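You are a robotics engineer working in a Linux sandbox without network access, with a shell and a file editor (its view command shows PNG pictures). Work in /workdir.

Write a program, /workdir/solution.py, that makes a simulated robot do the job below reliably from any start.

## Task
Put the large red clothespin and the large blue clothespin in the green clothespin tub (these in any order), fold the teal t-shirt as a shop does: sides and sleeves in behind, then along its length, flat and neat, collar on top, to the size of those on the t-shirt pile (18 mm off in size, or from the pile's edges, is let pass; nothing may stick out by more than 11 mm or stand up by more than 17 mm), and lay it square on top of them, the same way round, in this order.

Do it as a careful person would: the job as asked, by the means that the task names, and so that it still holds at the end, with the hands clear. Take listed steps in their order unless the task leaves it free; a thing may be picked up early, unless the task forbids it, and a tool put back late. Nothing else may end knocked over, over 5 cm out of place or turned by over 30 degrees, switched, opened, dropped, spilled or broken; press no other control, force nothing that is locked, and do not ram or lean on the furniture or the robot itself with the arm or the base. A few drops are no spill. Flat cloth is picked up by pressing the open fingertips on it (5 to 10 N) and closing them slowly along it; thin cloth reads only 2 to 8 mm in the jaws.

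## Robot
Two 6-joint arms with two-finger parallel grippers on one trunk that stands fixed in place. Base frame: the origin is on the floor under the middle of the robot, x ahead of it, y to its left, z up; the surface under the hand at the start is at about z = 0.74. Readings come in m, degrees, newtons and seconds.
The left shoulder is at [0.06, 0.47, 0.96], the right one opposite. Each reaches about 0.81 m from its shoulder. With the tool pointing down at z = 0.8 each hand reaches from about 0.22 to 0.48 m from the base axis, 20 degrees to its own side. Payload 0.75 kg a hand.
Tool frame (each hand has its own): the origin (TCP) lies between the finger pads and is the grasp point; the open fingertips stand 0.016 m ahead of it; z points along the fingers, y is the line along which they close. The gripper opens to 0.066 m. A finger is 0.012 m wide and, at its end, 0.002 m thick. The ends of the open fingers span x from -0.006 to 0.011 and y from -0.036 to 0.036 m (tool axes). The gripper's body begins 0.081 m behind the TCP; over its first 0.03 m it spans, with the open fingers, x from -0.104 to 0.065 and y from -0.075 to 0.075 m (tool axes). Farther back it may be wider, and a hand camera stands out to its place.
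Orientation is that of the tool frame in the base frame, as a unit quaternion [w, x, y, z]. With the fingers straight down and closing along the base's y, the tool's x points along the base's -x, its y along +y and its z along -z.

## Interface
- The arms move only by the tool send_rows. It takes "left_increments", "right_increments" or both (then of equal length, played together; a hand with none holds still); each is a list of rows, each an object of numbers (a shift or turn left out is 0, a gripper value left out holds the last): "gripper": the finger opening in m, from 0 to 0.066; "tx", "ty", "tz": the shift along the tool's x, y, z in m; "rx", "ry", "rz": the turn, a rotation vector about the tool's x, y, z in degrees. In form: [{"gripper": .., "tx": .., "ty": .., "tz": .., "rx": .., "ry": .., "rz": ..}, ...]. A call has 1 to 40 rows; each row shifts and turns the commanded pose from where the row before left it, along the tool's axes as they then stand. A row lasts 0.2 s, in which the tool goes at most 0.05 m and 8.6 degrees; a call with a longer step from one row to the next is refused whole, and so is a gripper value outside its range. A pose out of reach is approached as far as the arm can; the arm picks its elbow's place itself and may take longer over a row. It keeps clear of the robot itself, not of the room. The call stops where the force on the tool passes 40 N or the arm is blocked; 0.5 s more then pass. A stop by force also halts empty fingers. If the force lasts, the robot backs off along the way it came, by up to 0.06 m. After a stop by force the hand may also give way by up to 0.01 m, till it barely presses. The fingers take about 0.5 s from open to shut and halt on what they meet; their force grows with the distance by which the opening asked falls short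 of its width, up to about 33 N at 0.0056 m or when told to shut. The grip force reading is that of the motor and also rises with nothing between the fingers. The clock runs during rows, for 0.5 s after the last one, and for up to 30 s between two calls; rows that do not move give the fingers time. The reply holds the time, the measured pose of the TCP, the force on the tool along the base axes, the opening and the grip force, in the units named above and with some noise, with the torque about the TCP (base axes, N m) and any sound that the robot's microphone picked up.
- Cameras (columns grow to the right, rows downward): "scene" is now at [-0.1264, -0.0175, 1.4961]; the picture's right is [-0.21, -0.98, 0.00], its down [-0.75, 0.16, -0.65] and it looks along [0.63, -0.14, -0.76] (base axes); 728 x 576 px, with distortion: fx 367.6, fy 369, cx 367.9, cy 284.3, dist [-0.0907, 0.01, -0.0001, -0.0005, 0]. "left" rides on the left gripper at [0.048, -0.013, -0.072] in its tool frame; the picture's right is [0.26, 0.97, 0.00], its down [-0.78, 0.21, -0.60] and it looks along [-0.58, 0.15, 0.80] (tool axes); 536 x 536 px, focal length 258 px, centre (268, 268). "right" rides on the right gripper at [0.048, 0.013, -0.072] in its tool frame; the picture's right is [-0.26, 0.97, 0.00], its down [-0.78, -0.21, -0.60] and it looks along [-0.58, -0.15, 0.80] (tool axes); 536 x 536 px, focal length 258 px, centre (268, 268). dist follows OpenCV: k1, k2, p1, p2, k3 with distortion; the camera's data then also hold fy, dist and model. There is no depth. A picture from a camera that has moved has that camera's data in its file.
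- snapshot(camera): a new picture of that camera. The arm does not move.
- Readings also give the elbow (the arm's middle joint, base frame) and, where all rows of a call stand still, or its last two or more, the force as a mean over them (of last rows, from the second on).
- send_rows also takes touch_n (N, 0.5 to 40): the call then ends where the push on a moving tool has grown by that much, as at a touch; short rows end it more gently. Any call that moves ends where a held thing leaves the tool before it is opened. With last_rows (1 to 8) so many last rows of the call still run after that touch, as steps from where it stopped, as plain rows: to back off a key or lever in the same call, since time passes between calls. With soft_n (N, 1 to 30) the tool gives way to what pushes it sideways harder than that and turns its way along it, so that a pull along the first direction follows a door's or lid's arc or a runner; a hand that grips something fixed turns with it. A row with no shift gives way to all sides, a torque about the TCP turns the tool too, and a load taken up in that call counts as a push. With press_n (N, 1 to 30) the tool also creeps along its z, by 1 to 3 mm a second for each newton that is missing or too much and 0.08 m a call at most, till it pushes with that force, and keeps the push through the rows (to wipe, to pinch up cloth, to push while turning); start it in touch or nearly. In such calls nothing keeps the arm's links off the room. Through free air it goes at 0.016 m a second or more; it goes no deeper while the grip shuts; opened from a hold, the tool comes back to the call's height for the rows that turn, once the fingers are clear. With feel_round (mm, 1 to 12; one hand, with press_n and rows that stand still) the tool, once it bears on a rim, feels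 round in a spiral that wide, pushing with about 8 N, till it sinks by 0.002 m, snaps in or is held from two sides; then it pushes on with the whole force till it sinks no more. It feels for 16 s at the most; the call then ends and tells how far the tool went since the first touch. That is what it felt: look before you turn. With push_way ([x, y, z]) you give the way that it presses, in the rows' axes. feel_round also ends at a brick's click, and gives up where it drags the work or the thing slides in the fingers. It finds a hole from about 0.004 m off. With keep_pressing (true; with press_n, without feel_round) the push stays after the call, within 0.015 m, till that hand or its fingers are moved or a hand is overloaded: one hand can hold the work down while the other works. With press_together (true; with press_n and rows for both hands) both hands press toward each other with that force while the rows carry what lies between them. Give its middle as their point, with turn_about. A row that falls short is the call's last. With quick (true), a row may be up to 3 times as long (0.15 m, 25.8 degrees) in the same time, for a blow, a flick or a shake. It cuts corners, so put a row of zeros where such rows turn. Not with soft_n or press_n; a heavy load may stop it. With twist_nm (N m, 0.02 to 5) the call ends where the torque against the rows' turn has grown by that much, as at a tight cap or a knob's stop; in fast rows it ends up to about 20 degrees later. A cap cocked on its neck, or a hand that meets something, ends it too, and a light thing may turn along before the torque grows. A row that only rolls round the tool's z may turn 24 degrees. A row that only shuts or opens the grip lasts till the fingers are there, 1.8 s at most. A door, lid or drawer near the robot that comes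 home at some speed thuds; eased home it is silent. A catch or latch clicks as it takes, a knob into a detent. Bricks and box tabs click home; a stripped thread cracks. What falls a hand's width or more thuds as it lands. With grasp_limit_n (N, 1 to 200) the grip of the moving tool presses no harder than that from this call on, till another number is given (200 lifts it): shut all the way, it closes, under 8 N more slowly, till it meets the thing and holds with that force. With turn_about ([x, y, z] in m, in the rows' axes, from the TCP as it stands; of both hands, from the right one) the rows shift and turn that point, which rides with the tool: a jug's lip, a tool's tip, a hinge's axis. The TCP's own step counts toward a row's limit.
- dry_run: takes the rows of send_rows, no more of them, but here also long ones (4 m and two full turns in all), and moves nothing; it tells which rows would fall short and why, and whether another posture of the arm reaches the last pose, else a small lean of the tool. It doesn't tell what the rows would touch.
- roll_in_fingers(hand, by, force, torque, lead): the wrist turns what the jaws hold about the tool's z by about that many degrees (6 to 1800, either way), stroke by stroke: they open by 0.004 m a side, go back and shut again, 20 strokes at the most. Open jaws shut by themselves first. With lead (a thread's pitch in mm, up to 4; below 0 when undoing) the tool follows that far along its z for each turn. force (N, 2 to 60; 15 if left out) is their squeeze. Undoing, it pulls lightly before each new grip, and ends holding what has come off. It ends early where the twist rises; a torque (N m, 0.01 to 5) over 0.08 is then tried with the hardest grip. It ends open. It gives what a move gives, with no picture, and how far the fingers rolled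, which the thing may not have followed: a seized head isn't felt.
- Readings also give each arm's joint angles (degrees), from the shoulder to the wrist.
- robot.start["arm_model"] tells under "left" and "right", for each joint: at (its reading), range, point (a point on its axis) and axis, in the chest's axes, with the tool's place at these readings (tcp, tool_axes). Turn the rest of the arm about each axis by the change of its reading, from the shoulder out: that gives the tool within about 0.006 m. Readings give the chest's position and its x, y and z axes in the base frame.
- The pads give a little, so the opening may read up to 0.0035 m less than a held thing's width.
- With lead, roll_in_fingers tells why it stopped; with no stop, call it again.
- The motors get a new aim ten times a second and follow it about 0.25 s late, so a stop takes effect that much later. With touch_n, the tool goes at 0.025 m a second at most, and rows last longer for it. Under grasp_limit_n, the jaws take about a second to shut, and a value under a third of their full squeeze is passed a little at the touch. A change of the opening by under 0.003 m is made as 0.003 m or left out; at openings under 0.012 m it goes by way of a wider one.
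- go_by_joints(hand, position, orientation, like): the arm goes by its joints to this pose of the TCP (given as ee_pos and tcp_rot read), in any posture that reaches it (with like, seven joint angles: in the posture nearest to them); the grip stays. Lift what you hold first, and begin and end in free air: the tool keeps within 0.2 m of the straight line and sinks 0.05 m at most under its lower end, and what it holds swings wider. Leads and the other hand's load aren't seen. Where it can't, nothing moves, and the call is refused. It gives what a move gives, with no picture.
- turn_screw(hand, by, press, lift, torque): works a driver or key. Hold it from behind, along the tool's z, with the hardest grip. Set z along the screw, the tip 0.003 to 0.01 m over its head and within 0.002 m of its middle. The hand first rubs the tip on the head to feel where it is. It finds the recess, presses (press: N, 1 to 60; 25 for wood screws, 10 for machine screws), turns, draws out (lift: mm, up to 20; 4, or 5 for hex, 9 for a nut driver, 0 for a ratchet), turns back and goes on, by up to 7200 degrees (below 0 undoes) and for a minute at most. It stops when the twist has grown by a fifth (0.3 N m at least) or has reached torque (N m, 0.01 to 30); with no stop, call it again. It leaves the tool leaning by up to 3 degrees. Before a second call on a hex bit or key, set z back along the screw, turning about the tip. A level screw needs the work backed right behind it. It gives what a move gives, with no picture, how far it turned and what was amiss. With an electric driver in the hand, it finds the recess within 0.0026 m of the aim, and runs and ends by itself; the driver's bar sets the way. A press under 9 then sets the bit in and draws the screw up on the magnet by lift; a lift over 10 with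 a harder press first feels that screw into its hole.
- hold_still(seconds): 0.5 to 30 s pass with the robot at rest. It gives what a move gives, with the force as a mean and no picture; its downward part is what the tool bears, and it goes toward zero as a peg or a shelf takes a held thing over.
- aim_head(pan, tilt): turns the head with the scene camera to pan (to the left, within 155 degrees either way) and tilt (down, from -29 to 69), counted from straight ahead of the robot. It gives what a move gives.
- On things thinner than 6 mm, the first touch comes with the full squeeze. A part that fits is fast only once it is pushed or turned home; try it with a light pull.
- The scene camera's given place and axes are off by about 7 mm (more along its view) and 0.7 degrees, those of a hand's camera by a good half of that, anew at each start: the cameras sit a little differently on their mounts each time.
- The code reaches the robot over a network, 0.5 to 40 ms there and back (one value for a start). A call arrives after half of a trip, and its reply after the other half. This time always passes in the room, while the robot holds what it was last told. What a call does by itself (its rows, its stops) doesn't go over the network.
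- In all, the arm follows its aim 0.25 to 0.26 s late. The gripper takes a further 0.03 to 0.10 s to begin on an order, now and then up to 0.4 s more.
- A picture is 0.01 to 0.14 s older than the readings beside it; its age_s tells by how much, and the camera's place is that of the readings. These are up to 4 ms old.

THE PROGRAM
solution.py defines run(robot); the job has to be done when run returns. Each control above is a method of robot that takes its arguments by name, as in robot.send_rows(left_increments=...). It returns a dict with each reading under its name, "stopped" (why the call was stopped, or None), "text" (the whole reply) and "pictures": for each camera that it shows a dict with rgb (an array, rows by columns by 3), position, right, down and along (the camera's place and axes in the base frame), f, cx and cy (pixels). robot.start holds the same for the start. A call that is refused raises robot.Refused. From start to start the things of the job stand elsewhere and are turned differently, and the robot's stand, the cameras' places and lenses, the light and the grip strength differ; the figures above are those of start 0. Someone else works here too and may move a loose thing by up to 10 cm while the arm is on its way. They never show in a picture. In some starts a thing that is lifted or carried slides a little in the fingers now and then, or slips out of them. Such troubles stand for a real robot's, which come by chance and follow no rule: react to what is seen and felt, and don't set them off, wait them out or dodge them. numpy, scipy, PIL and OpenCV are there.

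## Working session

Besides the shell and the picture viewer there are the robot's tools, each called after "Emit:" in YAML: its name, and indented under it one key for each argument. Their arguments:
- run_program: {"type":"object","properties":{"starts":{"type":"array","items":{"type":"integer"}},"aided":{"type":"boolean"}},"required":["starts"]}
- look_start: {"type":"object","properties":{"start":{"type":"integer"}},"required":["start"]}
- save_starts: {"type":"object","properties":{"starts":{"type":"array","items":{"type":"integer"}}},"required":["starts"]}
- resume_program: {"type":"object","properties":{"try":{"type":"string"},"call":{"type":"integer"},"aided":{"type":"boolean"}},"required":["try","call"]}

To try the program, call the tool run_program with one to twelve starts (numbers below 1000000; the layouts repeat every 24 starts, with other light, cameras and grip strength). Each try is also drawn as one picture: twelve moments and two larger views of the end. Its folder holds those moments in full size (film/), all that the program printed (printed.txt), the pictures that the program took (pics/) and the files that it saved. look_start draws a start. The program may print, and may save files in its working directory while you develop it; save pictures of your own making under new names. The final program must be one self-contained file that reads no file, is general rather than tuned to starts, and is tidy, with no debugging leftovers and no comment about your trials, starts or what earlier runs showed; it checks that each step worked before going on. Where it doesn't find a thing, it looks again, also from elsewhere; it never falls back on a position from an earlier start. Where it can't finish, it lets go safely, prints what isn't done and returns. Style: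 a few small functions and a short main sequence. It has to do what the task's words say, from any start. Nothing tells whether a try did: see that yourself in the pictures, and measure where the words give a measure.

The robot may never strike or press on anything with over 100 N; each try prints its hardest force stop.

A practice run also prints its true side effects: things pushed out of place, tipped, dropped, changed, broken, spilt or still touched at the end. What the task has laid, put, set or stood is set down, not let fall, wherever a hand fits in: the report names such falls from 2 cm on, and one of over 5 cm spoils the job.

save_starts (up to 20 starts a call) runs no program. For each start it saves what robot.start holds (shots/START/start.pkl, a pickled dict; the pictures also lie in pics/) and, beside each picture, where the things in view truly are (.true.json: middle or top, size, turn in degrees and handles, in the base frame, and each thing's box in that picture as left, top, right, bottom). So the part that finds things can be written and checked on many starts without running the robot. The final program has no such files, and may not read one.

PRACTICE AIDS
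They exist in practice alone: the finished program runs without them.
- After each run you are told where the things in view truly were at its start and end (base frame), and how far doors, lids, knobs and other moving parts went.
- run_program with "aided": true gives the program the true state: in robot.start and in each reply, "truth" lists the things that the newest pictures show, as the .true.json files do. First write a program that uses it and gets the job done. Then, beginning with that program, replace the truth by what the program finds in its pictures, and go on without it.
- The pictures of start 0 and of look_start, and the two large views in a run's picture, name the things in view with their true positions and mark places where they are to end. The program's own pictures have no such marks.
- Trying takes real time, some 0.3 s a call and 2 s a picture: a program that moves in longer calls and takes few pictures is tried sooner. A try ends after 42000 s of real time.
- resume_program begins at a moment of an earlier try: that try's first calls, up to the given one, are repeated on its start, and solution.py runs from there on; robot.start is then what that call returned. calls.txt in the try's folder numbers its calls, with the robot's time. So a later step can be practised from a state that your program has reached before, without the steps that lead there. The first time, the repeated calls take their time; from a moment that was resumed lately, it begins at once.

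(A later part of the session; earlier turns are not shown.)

View /tmp/m.png

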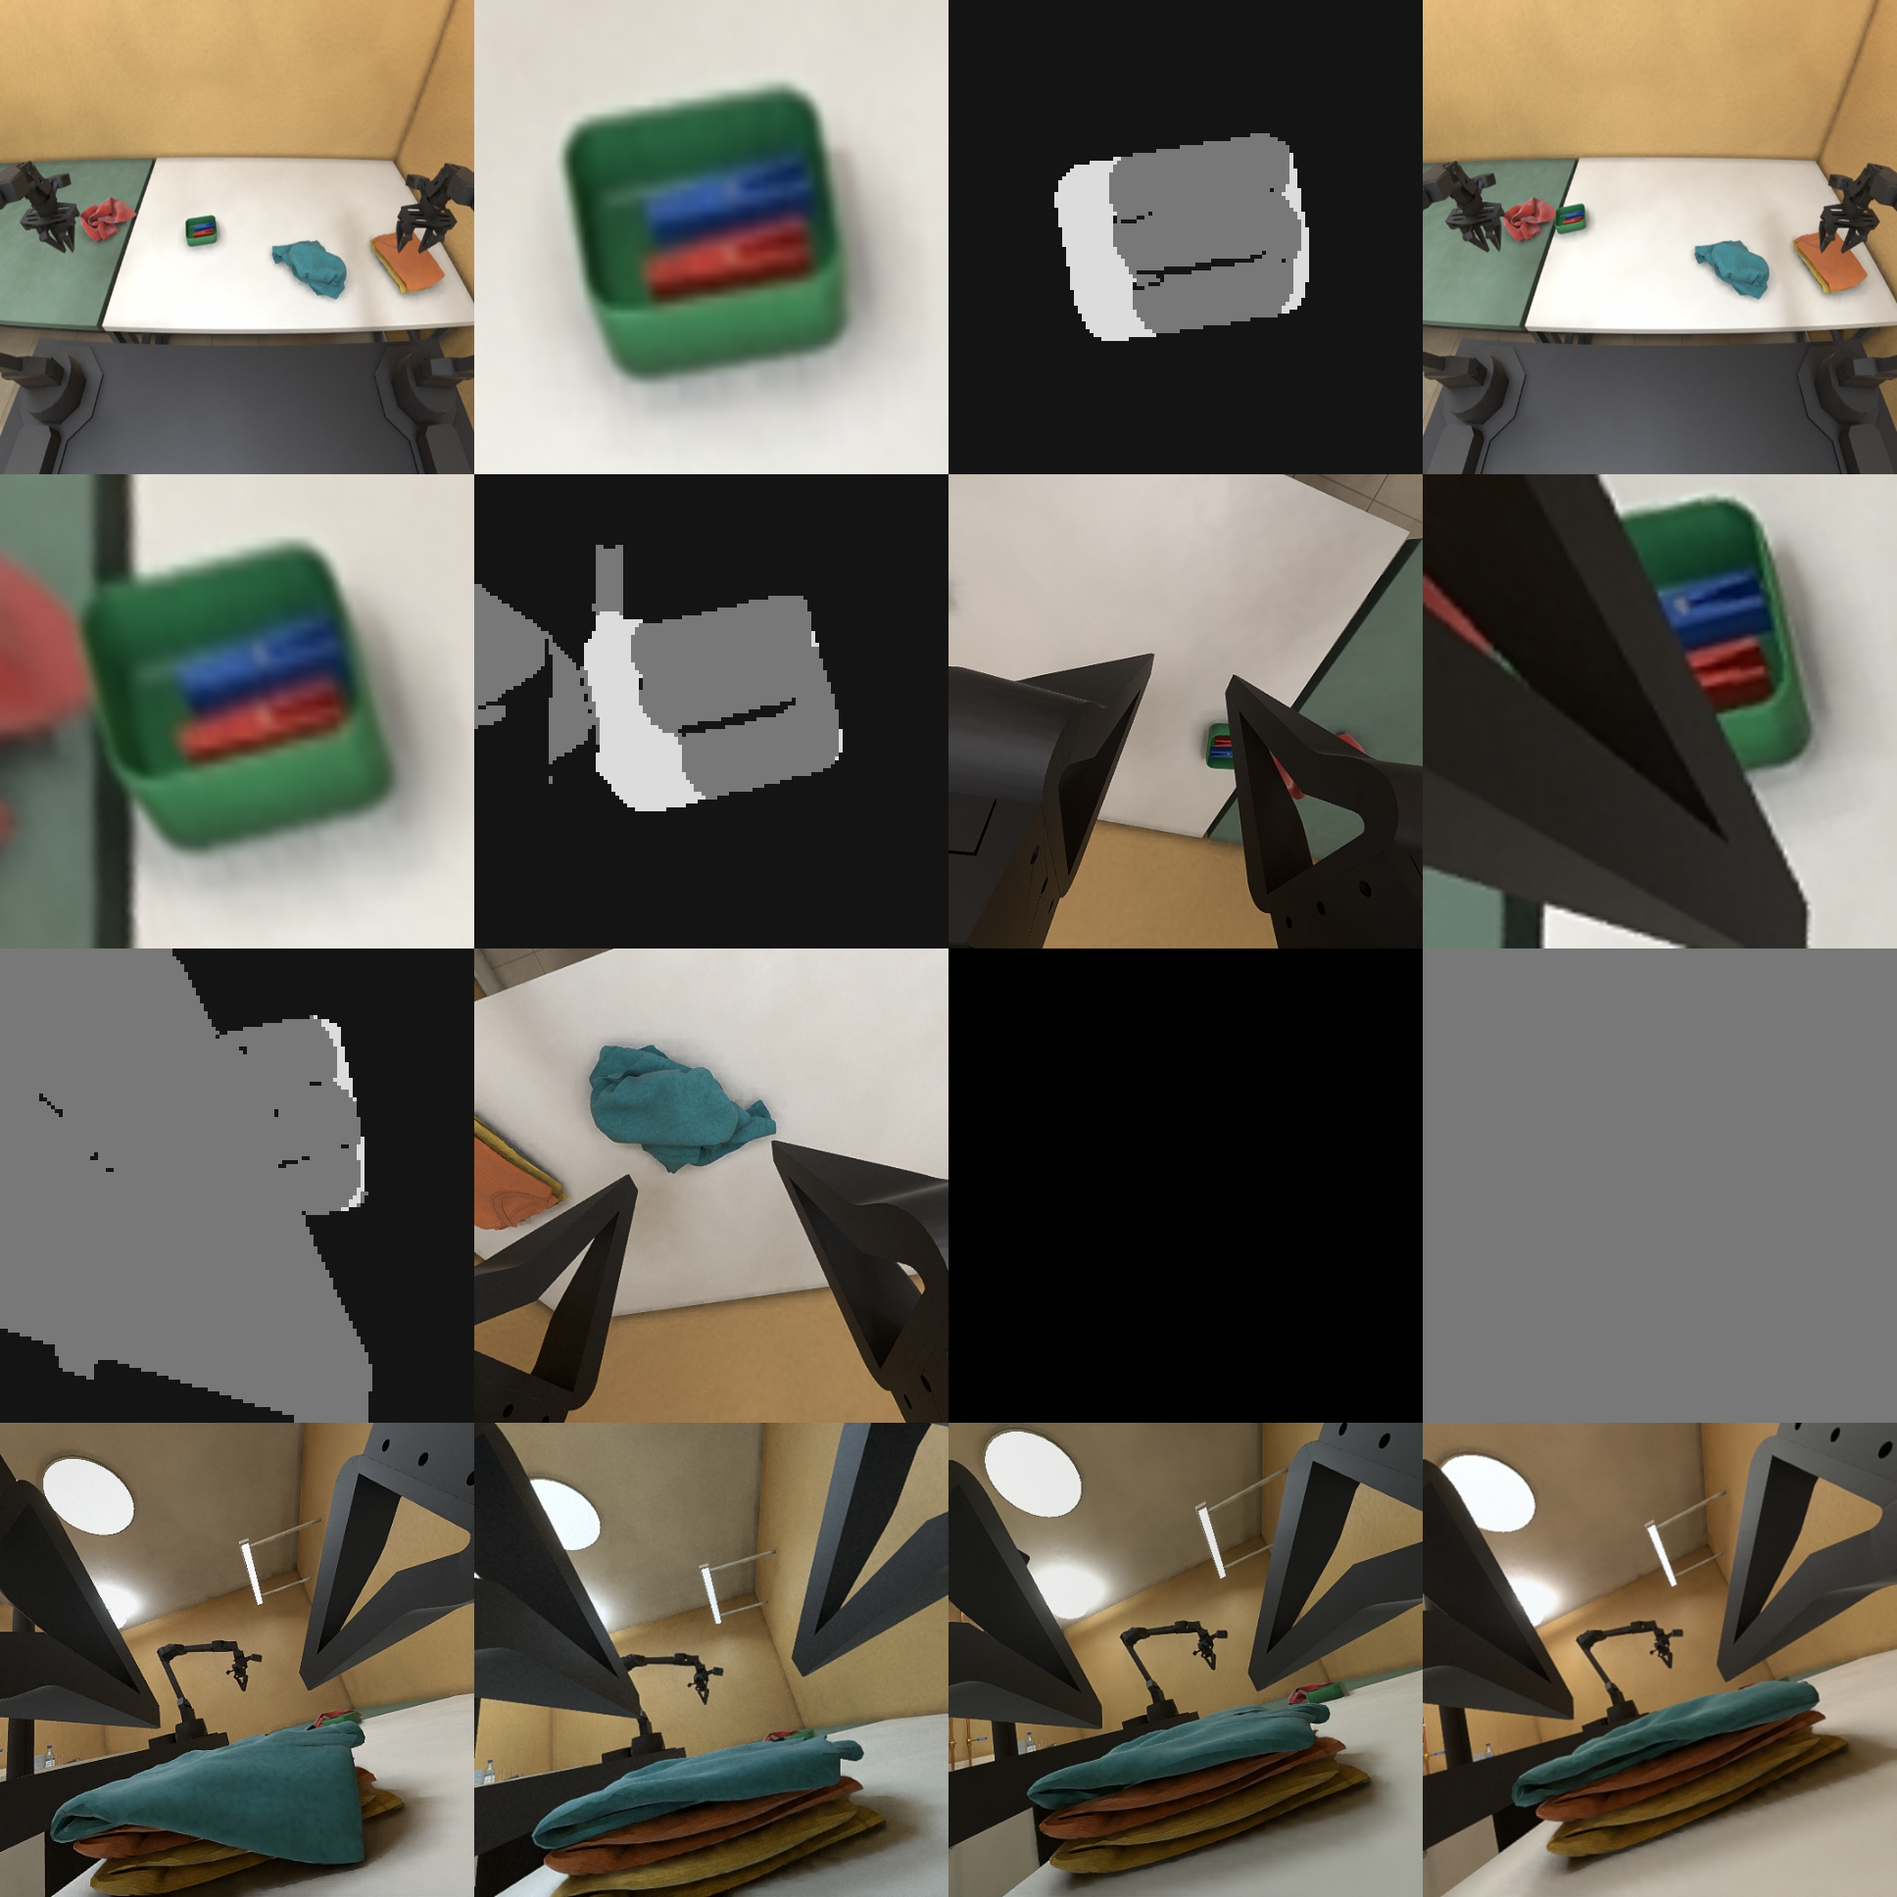

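```bash
cd /workdir; ls; wc -l src/*.py; cat src/a_geometry.py src/b_sight.py
```

```text
__pycache__
dev
model
pics
runs
shots
solution.py
src
src023
src_024
src_025
src_026
src_027
src_028
src_029
src_030
src_031
src_032
src_033
start0
  155 src/a_geometry.py
  223 src/b_sight.py
  214 src/c_arms.py
  581 src/d_shirt.py
 1173 total
"""Puts the clothespins in their tub, then spreads the t-shirt, folds it and lays it on the pile.

A pose is [x, y, z, yaw, lean along x, lean along y], in m and degrees; with no lean the fingers point down.
A shirt's frame has its origin in the middle of the hem, u toward the collar and v across.
"""
import re
from contextlib import suppress

import cv2
import numpy as np
from scipy.spatial import cKDTree
from scipy.spatial.transform import Rotation as Rot

TABLE, PILE_TOP = 0.74, 0.781
BODY_WIDTH, SHIRT_LENGTH = 0.345, 0.485
PILE_LENGTH, PILE_WIDTH, LET_PASS = 0.244, 0.215, 0.018
# The shirt with its sides folded in: its width and direction, and how far apart and open the hands take it.
STRIP_WIDTH, STRIP_ANGLE, GRIP_SPAN, BITE = 0.194, -76, 0.1, 0.06
FAR_FOLD, SHOULDER_BACK = 0.091, 0.009
# The degrees by which pressing down turns a hand at full stretch.
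PRESS_PITCH = 2.5
HANDS = ('left', 'right')
SIDE = {'left': 1, 'right': -1}
OTHER = {'left': 'right', 'right': 'left'}
SHOULDER = {h: np.array([0.06, 0.47 * s, 0.96]) for h, s in SIDE.items()}
DOWN = Rot.from_matrix(np.diag([-1.0, 1.0, -1.0]))
UP = np.array([0.0, 0.0, 1.0])
FINGERTIPS, GRIPPER_CORNER = np.array([0.002, 0.0, 0.016]), np.array([-0.104, 0.0, -0.081])
# Lowest hue, highest hue and least saturation.
COLOURS = {'red': (-15, 12, 0.3), 'orange': (14, 27, 0.42), 'green': (110, 155, 0.33),
           'teal': (162, 203, 0.22), 'blue': (212, 240, 0.33), 'orange or yellow': (5, 65, 0.45)}
# Length, width, foot and top of the rigid things, by their colour.
THINGS = {'red': (0.084, 0.018, 0.745, 0.753), 'blue': (0.084, 0.018, 0.745, 0.753),
          'green': (0.124, 0.094, 0.744, 0.778)}
CELL = 0.002
GRID = np.stack(np.meshgrid(np.arange(0.1, 1.0, CELL), np.arange(-1.0, 0.75, CELL), [0.0], indexing='ij'), -1)[:, :, 0]


class Miss(Exception):
    """A step did not work."""


def need(condition, what):
    if not condition:
        raise Miss(what)


# ---------------------------------------------------------------- geometry

def unit(angle):
    return np.array([np.cos(np.radians(angle)), np.sin(np.radians(angle)), 0.0])


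def heading(vector):
    return np.degrees(np.arctan2(vector[1], vector[0]))


def near_angle(angle, to, period=180.0):
    return to + (angle - to + period / 2) % period - period / 2


def at(point, z):
    return np.array([point[0], point[1], z], float)


def apart(p, q):
    return np.hypot(p[0] - q[0], p[1] - q[1])


def radial(hand, point):
    return heading(at(point, 0) - SHOULDER[hand])


def rot(pose):
    return Rot.from_rotvec([pose[5], -pose[4], 0], degrees=True) * Rot.from_euler('z', pose[3], degrees=True) * DOWN


def pose_at(point, yaw, lean=0.0, toward=0.0):
    return np.array([*point, yaw, *(lean * unit(toward))[:2]], float)


def pose_from(hand, point, turn):
    z = turn.apply(UP)
    pose = pose_at(point, 0, np.degrees(np.arccos(np.clip(-z[2], -1, 1))), heading(z))
    pose[3] = near_angle(-np.degrees((rot(pose).inv() * turn).as_rotvec()[2]), radial(hand, point), 360)
    return pose


def shifted(pose, by):
    return pose + np.array([*by, 0, 0, 0])


def tips(pose):
    return pose[:3] + rot(pose).apply(FINGERTIPS)


def tips_over(pose, point):
    return shifted(pose, at(point, 0) - at(tips(pose), 0))


def landed(pose, opening, z):
    """The pose at the height at which its lowest fingertip is at z."""
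    corners = rot(pose).apply([[x, y * opening / 2, 0.016] for x in (-0.006, 0.011) for y in (-1, 1)])
    return shifted(pose, UP * (z - corners[:, 2].min() - pose[2]))


def strain(hand, pose):
    """Above zero where the wrist is out of reach or the upper arm would lie too low."""
    wrist = pose[:3] - rot(pose).apply(UP * 0.2) - SHOULDER[hand]
    far = np.linalg.norm(wrist)
    upper_arm = np.arcsin(wrist[2] / far) + np.arccos(min((far ** 2 + 0.0035) / (0.6116 * far), 1))
    return max(far - 0.588, (np.radians(11) - upper_arm) * 0.05)


def moved(hand, pose, by=(0, 0, 0), toward=None):
    """The shifted pose, leaning as much more as its reach takes."""
    pose = shifted(pose, by)
    degree = pose_at([0, 0, 0], 0, 1, radial(hand, pose) if toward is None else toward)
    while strain(hand, pose) > max(0, strain(hand, pose + degree)):
        pose = pose + degree
    return pose


def reach(hand, point, yaw=None, lean=0.0, toward=None):
    toward = radial(hand, point) if toward is None else toward
    return moved(hand, pose_at(point, radial(hand, point) if yaw is None else yaw, lean, toward), toward=toward)


def pair(middle, span, angle, z, yaws=None, lean=0):
    """Both hands on a level line that points from the right one to the left one at this angle."""
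    return {h: reach(h, at(at(middle, 0) + unit(angle) * s * span / 2, z), yaws and yaws[h], lean)
            for h, s in SIDE.items()}


def straddling(hand, point, angle, out, pitch, cost):
    """The fingertips on a point, closing along angle and leaning out and back, as nearly as the wrist allows."""
    give = np.stack(np.meshgrid(np.arange(-30, 73, 3), np.arange(-39, 55, 3), np.arange(-20, 21, 5)), -1).reshape(-1, 3)
    tries = give[np.argsort(np.linalg.norm(give * cost, axis=1))] + [out, pitch, angle]
    yaw = -90 * SIDE[hand]
    for some in np.split(tries, [30, 600]):
        turns = Rot.from_euler('xyz', some * [-SIDE[hand], -1, 1], degrees=True) * rot(pose_at(point, yaw))
        wrist = point - turns.apply(UP * 0.216) - SHOULDER[hand]
        far, way = np.linalg.norm(wrist, axis=1), np.arctan2(wrist[:, 1], wrist[:, 0])
        slope = np.arcsin(wrist[:, 2] / far) - np.arccos(np.minimum((far ** 2 - 0.0035) / (0.6 * far), 1))
        forearm = Rot.from_euler('ZY', np.c_[way, -np.pi / 2 - slope]) * DOWN
        roll, bend, twist = (forearm.inv() * turns).as_euler('ZYZ', degrees=True).T
        fits = (far < 0.588) & (turns.apply(UP)[:, 2] < -0.1) & (abs(roll) < 105)
        fits &= (bend * np.cos(np.radians(roll)) > 12) | (bend > 42)
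        fits &= abs(near_angle(-twist, angle + yaw - np.degrees(way), 360)) < 166
        for i in np.flatnonzero(fits):
            pose = pose_from(hand, point - turns[i].apply(FINGERTIPS), turns[i])
            if strain(hand, pose) <= 0:
                return pose
    return straddling(hand, point - unit(radial(hand, point)) * 0.004, angle, out, pitch, cost)


# ---------------------------------------------------------------- pictures

def white_of(rgb):
    least = rgb.min(2)
    return np.median(rgb[least >= np.percentile(least, 95)], axis=0).astype(np.float32)


def project(pic, points):
    rays = np.asarray(points, float) - pic['position']
    depth = np.maximum(rays @ pic['along'], 1e-3)
    x, y = rays @ pic['right'] / depth, rays @ pic['down'] / depth
    k1, k2, p1, p2, k3 = pic.get('dist', np.zeros(5))
    r2 = np.minimum(x * x + y * y, 4.0)
    gain = 1 + r2 * (k1 + r2 * (k2 + r2 * k3))
    x, y = x * gain + 2 * p1 * x * y + p2 * (r2 + 2 * x * x), y * gain + 2 * p2 * x * y + p1 * (r2 + 2 * y * y)
    return np.stack([pic['cx'] + pic['f'] * x, pic['cy'] + pic.get('fy', pic['f']) * y], -1)


def view_of(pic, points):
    """The white-balanced colours that the picture shows at a grid of points."""
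    pixels = project(pic, points).astype(np.float32)
    return cv2.remap(pic['rgb'].astype(np.float32) / pic['white'], pixels[..., 0], pixels[..., 1], cv2.INTER_LINEAR)


def square(half, step):
    steps = np.arange(-half, half + 1) * step
    return np.stack(np.meshgrid(steps, steps, [0.0], indexing='ij'), -1)[:, :, 0]


def signs(pic, points, colour):
    """1 where the points have this colour, -1 where they show the bare table and 0 where something else is seen."""
    low, high, least = COLOURS[colour]
    hue, sat, val = cv2.split(cv2.cvtColor(cv2.GaussianBlur(view_of(pic, points), (0, 0), 0.8), cv2.COLOR_RGB2HSV))
    coloured = ((hue - low) % 360 < high - low) & (sat > least) & (val > 0.08)
    return np.where(coloured, 1, -1 * ((val > 0.3) & (sat <= least))).astype(np.float32)


def table_edges(pic):
    """The x of the table's front edge and the y of its left edge."""
    view = view_of(pic, GRID + UP * TABLE)
    white = (view.min(2) > 0.6) & (view.min(2) > 0.8 * view.max(2))
    front = np.argmax(white[:, abs(GRID[0, :, 1] + 0.1) < 0.4].mean(1) > 0.3)
    left = np.flatnonzero(white[front + 10:front + 200].mean(0) > 0.3).max(initial=0)
    return GRID[front, 0, 0], GRID[0, left, 1]


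def footprint(pic, colour, points):
    """The signs of a rigid thing's colour, with its gaps filled and its height taken out."""
    _, width, *heights = THINGS[colour]
    brush = cv2.getStructuringElement(cv2.MORPH_ELLIPSE, (2 * int(width / 4 / CELL) + 1,) * 2)
    layers = [signs(pic, points + UP * z, colour) for z in heights]
    return np.minimum(*(np.where(cv2.morphologyEx(layer.clip(0), cv2.MORPH_CLOSE, brush), 1, layer) for layer in layers))


def beyond(cells, colour, yaw):
    """How far the cells lie outside a rigid thing that stands in their middle."""
    length, width = THINGS[colour][:2]
    return np.maximum(abs(cells @ unit(yaw)) - length / 2, abs(cells @ unit(yaw + 90)) - width / 2)


def locate(pic, colour, points, least=0.4):
    """Middle and yaw of the rigid thing of this colour, or None: a rectangle is fitted to what is seen of it."""
    seen = footprint(pic, colour, points)

    def fit(yaw):
        out = beyond(square(45, CELL), colour, yaw)
        inside, around = (np.float32(band / band.sum()) for band in (abs(out + 0.006) < 0.006, abs(out - 0.006) < 0.006))
        score = cv2.filter2D(seen, -1, inside - around) * (cv2.filter2D(seen.clip(0), -1, inside) > 0.15)
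        return score.max() / 2, yaw, score.argmax()

    rough = max(map(fit, range(-90, 90, 12)))[1]
    score, yaw, cell = max(map(fit, range(rough - 8, rough + 9, 2)))
    return (points.reshape(-1, 3)[cell], yaw) if score > least else None


def in_tub(pic, tub, colour):
    cells = square(50, CELL)
    return (signs(pic, at(tub[0], 0.756) + cells, colour)[beyond(cells, 'green', tub[1]) < -0.004] > 0).sum() > 50


def offset(scene, close, point, colour):
    """How far from its place in the scene picture a hand's camera finds what lies round this point."""
    wide, narrow = signs(scene, point + square(65, 0.001), colour), signs(close, point + square(40, 0.001), colour)
    weight = np.exp(-(square(40, 1) ** 2).sum(2) / 1250).astype(np.float32)
    score = cv2.matchTemplate(cv2.GaussianBlur(wide, (0, 0), 2), narrow * weight, cv2.TM_CCORR)
    score /= (abs(narrow) * weight).sum() + 1
    best = (score - 1e-4 * (square(25, 1) ** 2).sum(2)).argmax()
    return -square(25, 0.001).reshape(-1, 3)[best] * (score.flat[best] > 0.7)


def mount_error(pic, pose, opening):
    """How far a hand's camera sits from its given place, told from where it sees the open fingertips."""
    rgb = cv2.GaussianBlur(pic['rgb'].astype(np.float32), (0, 0), 1.0) / white_of(pic['rgb'])
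    dark = ((rgb.max(2) < 0.36) & (np.ptp(rgb, axis=2) < 0.06)).astype(np.uint8)
    labels = cv2.connectedComponents(cv2.morphologyEx(dark, cv2.MORPH_OPEN, np.ones((3, 3))))[1]
    rows, columns = np.nonzero(np.isin(labels, labels[400][labels[400] > 0]))
    if not len(rows):
        return np.zeros(3)
    terms, shifts = [], []
    for side in (-1, 1):
        end = pose[:3] + rot(pose).apply([0.0066, side * (opening / 2 + 0.0011), 0.016])
        pixel = project(pic, end)
        score = np.where(np.hypot(columns - pixel[0], rows - pixel[1]) < 35, -rows - side * 0.6 * columns, -1e4)
        apex = score > score.max() - 1.5
        terms += [[-pic['f'], 0, pixel[0] - pic['cx']], [0, -pic['f'], pixel[1] - pic['cy']]]
        shifts += list(([columns[apex].mean(), rows[apex].mean()] - pixel) * ((end - pic['position']) @ pic['along']))
    error, misfit = np.linalg.lstsq(terms, shifts, rcond=None)[:2]
    return error if misfit[0] < 0.16 else np.zeros(3)


def tips_aside(pic, middle, angle, opening):
    """How far along this angle from their given middle a camera sees the two dark stalks of open fingertips."""
    cells = square(60, 0.001)[38:103]
    light = np.minimum(view_of(pic, middle + cells[..., :1] * UP + cells[..., 1:2] * unit(angle)).max(2), 0.4)
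    stalks = (np.minimum(light[:, :-10], light[:, 10:]) - light[:, 5:-5]).clip(0).sum(0, keepdims=True)
    stalks, gap = cv2.GaussianBlur(stalks, (0, 0), 2)[0], round(opening * 1000) + 2
    score = stalks[:-gap] + stalks[gap:]
    return (score.argmax() - (len(score) - 1) / 2) / 1000


def horizon_tilt(pic):
    """By how many degrees the table's far edge seems to rise to the left, as a hand's camera sees it from low down."""
    def sharpness(tilt):
        axes = Rot.from_euler('x', tilt, degrees=True).apply(np.eye(3)[::-1])
        table = (signs(pic, pic['position'] + [1, 0, -0.1] + square(60, 0.004) @ axes, 'teal') < 0).mean(1)
        return (table[:-2] - table[2:]).max() - 0.002 * abs(tilt)

    return max(np.arange(-6, 6.5, 0.5), key=sharpness)


# ---------------------------------------------------------------- the shirt's outline

def cloth(pic, z=TABLE + 0.004, colour='teal', points=GRID):
    """The outline of the largest cloth of this colour, taken to lie at this height."""
    mask = (signs(pic, points + UP * z, colour) > 0).astype(np.uint8)
    line = max(cv2.findContours(mask, cv2.RETR_EXTERNAL, cv2.CHAIN_APPROX_NONE)[0], key=cv2.contourArea, default=[])
    need(len(line) > 100, f'the {colour} t-shirt is not seen')
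    return points[line[:, 0, 1], line[:, 0, 0]]


def box(outline):
    """Middle and yaw of the rectangle round a folded shirt whose collar points away from the robot."""
    middle, _, angle = cv2.minAreaRect(outline[:, :2].astype(np.float32))
    return at(middle, 0), near_angle(angle, 0, 90)


def area(outline):
    return cv2.contourArea(outline[:, :2].astype(np.float32))


def tip(outline, angle, depth=0.01):
    along = outline @ unit(angle)
    return outline[along > along.max() - depth].mean(0)


def inward(point, outline, by):
    way = outline.mean(0) - point
    return point + way / np.linalg.norm(way, axis=-1, keepdims=True) * by


def ends(outline, origin, angle, aside):
    """Where a line along this angle, so far to the left of the origin, enters and leaves the outline."""
    off = abs((outline - origin) @ unit(angle + 90) - aside)
    along = (outline[off < off.min() + 0.005] - origin) @ unit(angle)
    return along.min(), along.max()


def hem_angle(outline):
    """The direction from hem to collar and how badly the outline's end there fits an open hem."""
    tree = cKDTree(outline)
    shape = np.array([(0, v) for v in np.linspace(-1, 1, 11)] + [(u, v) for u in np.linspace(0.03, 0.15, 5) for v in (-1, 1)])

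    def misfit(angle):
        u, v = unit(angle), unit(angle + 90)
        start = np.percentile(outline @ u, 5)
        across = outline[outline @ u < start + 0.1] @ v
        origin = u * start + v * (across.max() + across.min()) / 2
        return tree.query(origin + shape[:, :1] * u + shape[:, 1:] * v * 0.168)[0].mean()

    angle = min(range(-270, 90, 3), key=misfit)
    return angle, misfit(angle)


def side_line(outline, angle, side, low=0.04, high=0.19):
    """The hem end and the direction of the shirt's left (1) or right (-1) edge, as seen from the hem."""
    limits = angle - 9, angle + 9
    for _ in range(3):
        u, v = outline @ unit(angle), outline @ unit(angle + 90)
        start = np.percentile(u, 6)
        band = (u > start + low) & (u < start + high)
        need(band.any(), 'the t-shirt has no straight edge')
        band &= side * (v - (v[band].max() + v[band].min()) / 2) > 0
        angle = np.clip(angle + np.degrees(np.polyfit(u[band], v[band], 1)[0]), *limits)
    return unit(angle) * np.percentile(outline @ unit(angle), 6) + unit(angle + 90) * np.median(outline[band] @ unit(angle + 90)), angle


def collar(outline, origin, angle):
    """The middle between the collar's two points, or None where they do not stand out."""
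    u, v = unit(angle), unit(angle + 90)
    end = outline[(outline - origin) @ u > SHIRT_LENGTH - 0.045]
    for aside in (0, -0.018, 0.018):
        sides = [end[abs((end - origin) @ v - aside - s * 0.055) < 0.03] for s in (1, -1)]
        if all(map(len, sides)):
            a, b = (tip(side, angle, 0.003) for side in sides)
            middle = (a + b) / 2
            notch = (middle - origin) @ u - ends(outline, origin, angle, (middle - origin) @ v)[1]
            if 0.085 < apart(a, b) < 0.13 and notch > 0.005 and abs((a - b) @ u) < 0.025:
                return middle


def front_rib(pic, neck, angle):
    """How much darker than the chest the arc is on which the collar's rib lies on the front."""
    arc = np.radians(np.linspace(-55, 55, 23))[:, None]
    radii = np.r_[np.linspace(-0.013, -0.003, 6), np.linspace(0.004, 0.018, 6)]

    def contrast(depth, aside):
        u, v = -(depth + radii) * np.cos(arc), aside + (0.064 + radii) * np.sin(arc)
        grey = view_of(pic, at(neck, TABLE + 0.005) + u[..., None] * unit(angle) + v[..., None] * unit(angle + 90))[..., 1]
        return np.median(1 - grey[:, :6].mean(1) / grey[:, 6:].mean(1))

    return max(contrast(depth, aside) for depth in np.arange(0.066, 0.086, 0.003) for aside in (-0.005, 0, 0.005))
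```

```bash
cd /workdir; cat src/c_arms.py
```

```text
# ---------------------------------------------------------------- the arms

def leg(poses, opening=None, step=0.045, rows=1):
    """A straight move of hands to their poses; hands that are only named stay where they are."""
    return poses if isinstance(poses, dict) else dict.fromkeys(poses), opening, step, rows


def rows_needed(start, goal, step):
    way = np.linspace(start, goal, 5)
    turn = 4 * max(np.degrees((rot(a).inv() * rot(b)).magnitude()) for a, b in zip(way, way[1:]))
    return int(np.ceil(max(np.linalg.norm((goal - start)[:3]) / step, turn / 8)))


def row(start, goal):
    back = rot(start).inv()
    numbers = *back.apply((goal - start)[:3]), *(back * rot(goal)).as_rotvec(degrees=True)
    return dict(zip(('tx', 'ty', 'tz', 'rx', 'ry', 'rz'), map(float, numbers)))


class Arms:
    """The robot, with the poses that it was last told and what is known of its cameras' errors."""

    def __init__(self, robot):
        self.robot, self.reading, self.errors = robot, robot.start, []
        self.aim = {h: self.pose(h) for h in HANDS}
        pictures = robot.start['pictures']
        self.white = {camera: white_of(pic['rgb']) for camera, pic in pictures.items()}
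        self.mount = {h: mount_error(pictures[h], self.pose(h), self.width(h)) for h in HANDS}

    def pose(self, hand):
        turn = Rot.from_quat(np.roll(self.reading[hand + '_tcp_rot'], -1))
        return pose_from(hand, self.reading[hand + '_ee_pos'], turn)

    def width(self, hand):
        return min(self.reading[hand + '_grip_width'], 0.066)

    def holds(self, hand):
        return 0.0008 < self.width(hand) < 0.02

    def look(self, camera='scene'):
        pic = {**self.robot.snapshot(camera=camera)['pictures'][camera], 'camera': camera, 'white': self.white[camera]}
        if camera == 'scene':
            error = np.median(self.errors[-7:] or [np.zeros(3)], axis=0)
        else:
            error = self.mount[camera] @ [pic['right'], pic['down'], pic['along']]
        return {**pic, 'error': error, 'position': pic['position'] + error}

    def learn(self, pic, off):
        """Notes that a hand found a thing so far from where the picture showed it."""
        if pic['camera'] == 'scene' and np.linalg.norm(off) < 0.035:
            self.errors.append(pic['error'] + off)

    def play(self, *legs):
        """Plays the legs one after the other; a leg that is out of reach is followed as far as it goes."""
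        rows = {h: [] for h in HANDS if any(h in poses for poses, *_ in legs)}
        widths, ends_at = {h: self.width(h) for h in rows}, [0]
        for poses, opening, step, count in legs:
            goals = {h: self.aim[h] if poses.get(h) is None else poses[h] for h in rows}
            count = max(count, *(rows_needed(self.aim[h], goals[h], step) for h in rows))
            for h in rows:
                way = np.linspace(self.aim[h], goals[h], count + 1)
                rows[h] += map(row, way, way[1:])
                if h in poses and opening is not None and abs(opening - widths[h]) > 0.001:
                    for one, width in zip(rows[h][-count:], np.linspace(widths[h], opening, count + 1)[1:]):
                        one['gripper'] = widths[h] = float(width)
            self.aim.update(goals)
            ends_at.append(ends_at[-1] + count)
        for first in range(0, ends_at[-1], 40):
            try:
                self.reading = self.robot.send_rows(**{h + '_increments': rows[h][first:first + 40] for h in rows})
            except self.robot.Refused as refusal:
                self.reading = {**self.reading, 'stopped': f'refused: {refusal}'}
            short = re.search(r'out of reach.*?row (\d+)', self.reading['text'])
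            if short or self.reading['stopped']:
                self.aim.update({h: self.pose(h) for h in rows})
                need(not self.reading['stopped'], self.reading['stopped'])
                played = np.searchsorted(ends_at, first + int(short[1]))
                return self.play(leg(list(legs[played - 1][0]), legs[played - 1][1]), *legs[played:])


def raised(poses, by):
    return {h: moved(h, pose, UP * by) for h, pose in poses.items()}


def park(arms, hands=HANDS):
    arms.play(leg(raised({h: arms.aim[h] for h in hands}, 0.07)),
              leg({h: pose_at([0.33, 0.5 * SIDE[h], 1.0], 0) for h in hands}))


def let_go(arms, opening=0.035, hands=HANDS):
    arms.play(leg({h: shifted(arms.aim[h], UP * 0.003) for h in hands}, opening, rows=2))
    park(arms, hands)


def dangle(arms, hand, *way):
    """Leads the cloth that hangs from one hand through these points."""
    yaw = near_angle(arms.aim[hand][3], -40 * SIDE[hand], 360)
    arms.play(*(leg({hand: reach(hand, point, yaw, 20)}, rows=2) for point in way))


def lower_in_heap(arms, hand):
    y = 0.14 + 0.04 * SIDE[hand]
    dangle(arms, hand, [0.44, 0.05, 1.0], [0.45, y, 1.25], [0.45, y, 1.25], [0.45, y, 0.8])


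def put_down(arms):
    """After a miss: lowers whatever is still held, lets go and clears the view."""
    holding = [h for h in HANDS if arms.holds(h)]
    with suppress(Miss):
        if len(holding) == 1 and arms.aim[holding[0]][2] > 0.87:
            let_go(arms, hands=[OTHER[holding[0]]])
            lower_in_heap(arms, holding[0])
        if holding:
            arms.play(leg({h: moved(h, arms.aim[h], UP * min(0, 0.765 - arms.aim[h][2])) for h in holding}, step=0.02))
    with suppress(Miss):
        let_go(arms)


def attempt(arms, tries, step, *args):
    for tries_left in reversed(range(tries)):
        try:
            return step(arms, *args)
        except Miss:
            put_down(arms)
            if not tries_left:
                raise


# ---------------------------------------------------------------- clothespins and tub

def find(arms, colour, site):
    """A picture that shows a rigid thing, and its place; the hands' cameras help where the head's does not see it."""
    for camera in ('scene', *HANDS):
        if camera in HANDS:
            arms.play(leg({camera: reach(camera, [0.42, 0.22 * SIDE[camera], 1.05], 0)}))
        pic = arms.look(camera)
        if camera in HANDS:
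            park(arms, [camera])
        place = locate(pic, colour, GRID[:, GRID[0, :, 1] < site.left])
        if place:
            return pic, place
    raise Miss(f'nothing {colour} is seen')


def take(arms, pose, lift, thinnest):
    poses = {'left': shifted(pose, at(arms.aim['left'] - arms.pose('left'), 0) * 0.5)}
    arms.play(leg(raised(poses, 0.03)), leg(poses, step=0.015), leg(['left'], 0.0), leg(raised(poses, lift), step=0.03))
    need(thinnest < arms.width('left') < 0.022, 'the grip is empty')


def take_pin(arms, site, colour):
    """Comes down on a clothespin, looking at it again from two heights, and lifts it."""
    def on_pin(middle, yaw):
        return reach('left', at(middle, 0.757), near_angle(yaw, radial('left', middle)))

    pic, seen = find(arms, colour, site)
    pin = seen
    for height in (0.09, 0.035):
        poses = {'left': on_pin(*pin)}
        arms.play(leg(raised(poses, 0.09), 0.045), leg(raised(poses, height)))
        pin = locate(arms.look('left'), colour, pin[0] + square(90, CELL))
        need(pin, f'the {colour} clothespin is not where it was seen')
    arms.learn(pic, pin[0] - seen[0])
    take(arms, on_pin(*pin), 0.075, 0.01)


def over_tub(arms, site, tub, pose_for, opening=None):
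    """Brings the left hand over the tub and follows it if it has been moved meanwhile."""
    arms.play(leg(raised({'left': pose_for(*tub)}, 0.07), opening))
    for _ in range(4):
        before, tub = tub, locate(arms.look(), 'green', tub[0] + square(100, CELL), 0.3)
        if tub is None:
            arms.play(leg({'left': reach('left', [0.32, site.left - 0.08, 0.85])}))
            tub = find(arms, 'green', site)[1]
        arms.play(leg(raised({'left': pose_for(*tub)}, 0.07)))
        if apart(before[0], tub[0]) < 0.025 and abs(near_angle(before[1] - tub[1], 0)) < 15:
            return tub
    raise Miss('the tub is not where it was seen')


def stow_pin(arms, site, colour, aside):
    def in_lane(middle, yaw):
        yaw = near_angle(yaw, radial('left', middle))
        pose = reach('left', at(middle + unit(yaw + 90) * aside, 0.759), yaw)
        return moved('left', pose, at(pose[4:], 0) * 0.0002)

    pic, tub = find(arms, 'green', site)
    if in_tub(pic, tub, colour):
        return
    take_pin(arms, site, colour)
    tub = over_tub(arms, site, tub, in_lane)
    need(arms.holds('left'), f'the {colour} clothespin slipped out')
    poses = {'left': shifted(in_lane(*tub), at(arms.aim['left'] - arms.pose('left'), 0) * 0.5)}
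    arms.play(leg(raised(poses, 0.06)), leg(poses, step=0.02), leg(['left'], rows=3), leg(['left'], 0.025, rows=2),
              leg(raised(poses, 0.09)))
    need(in_tub(arms.look('left'), tub, colour), f'the {colour} clothespin is not in the tub')
    park(arms, ['left'])


def carry_tub(arms, site, goal):
    """Carries the tub by its nearer long wall, just clear of the table."""
    def on_wall(middle, yaw):
        way = radial('left', (middle + goal) / 2)
        wall = middle - unit(near_angle(yaw + 90, way)) * 0.048
        pose = moved('left', reach('left', at(wall, 0.777), near_angle(yaw, way)), goal - middle)
        return shifted(pose, middle - goal)

    tub = over_tub(arms, site, find(arms, 'green', site)[1], on_wall, 0.05)
    take(arms, on_wall(*tub), 0.015, 0.0008)
    poses = {'left': shifted(on_wall(*tub), goal - tub[0])}
    arms.play(leg(raised(poses, 0.015), step=0.03), leg(poses))
    let_go(arms, hands=['left'])
    need(apart(find(arms, 'green', site)[1][0], goal) < 0.035, 'the tub is not where it should be')
```

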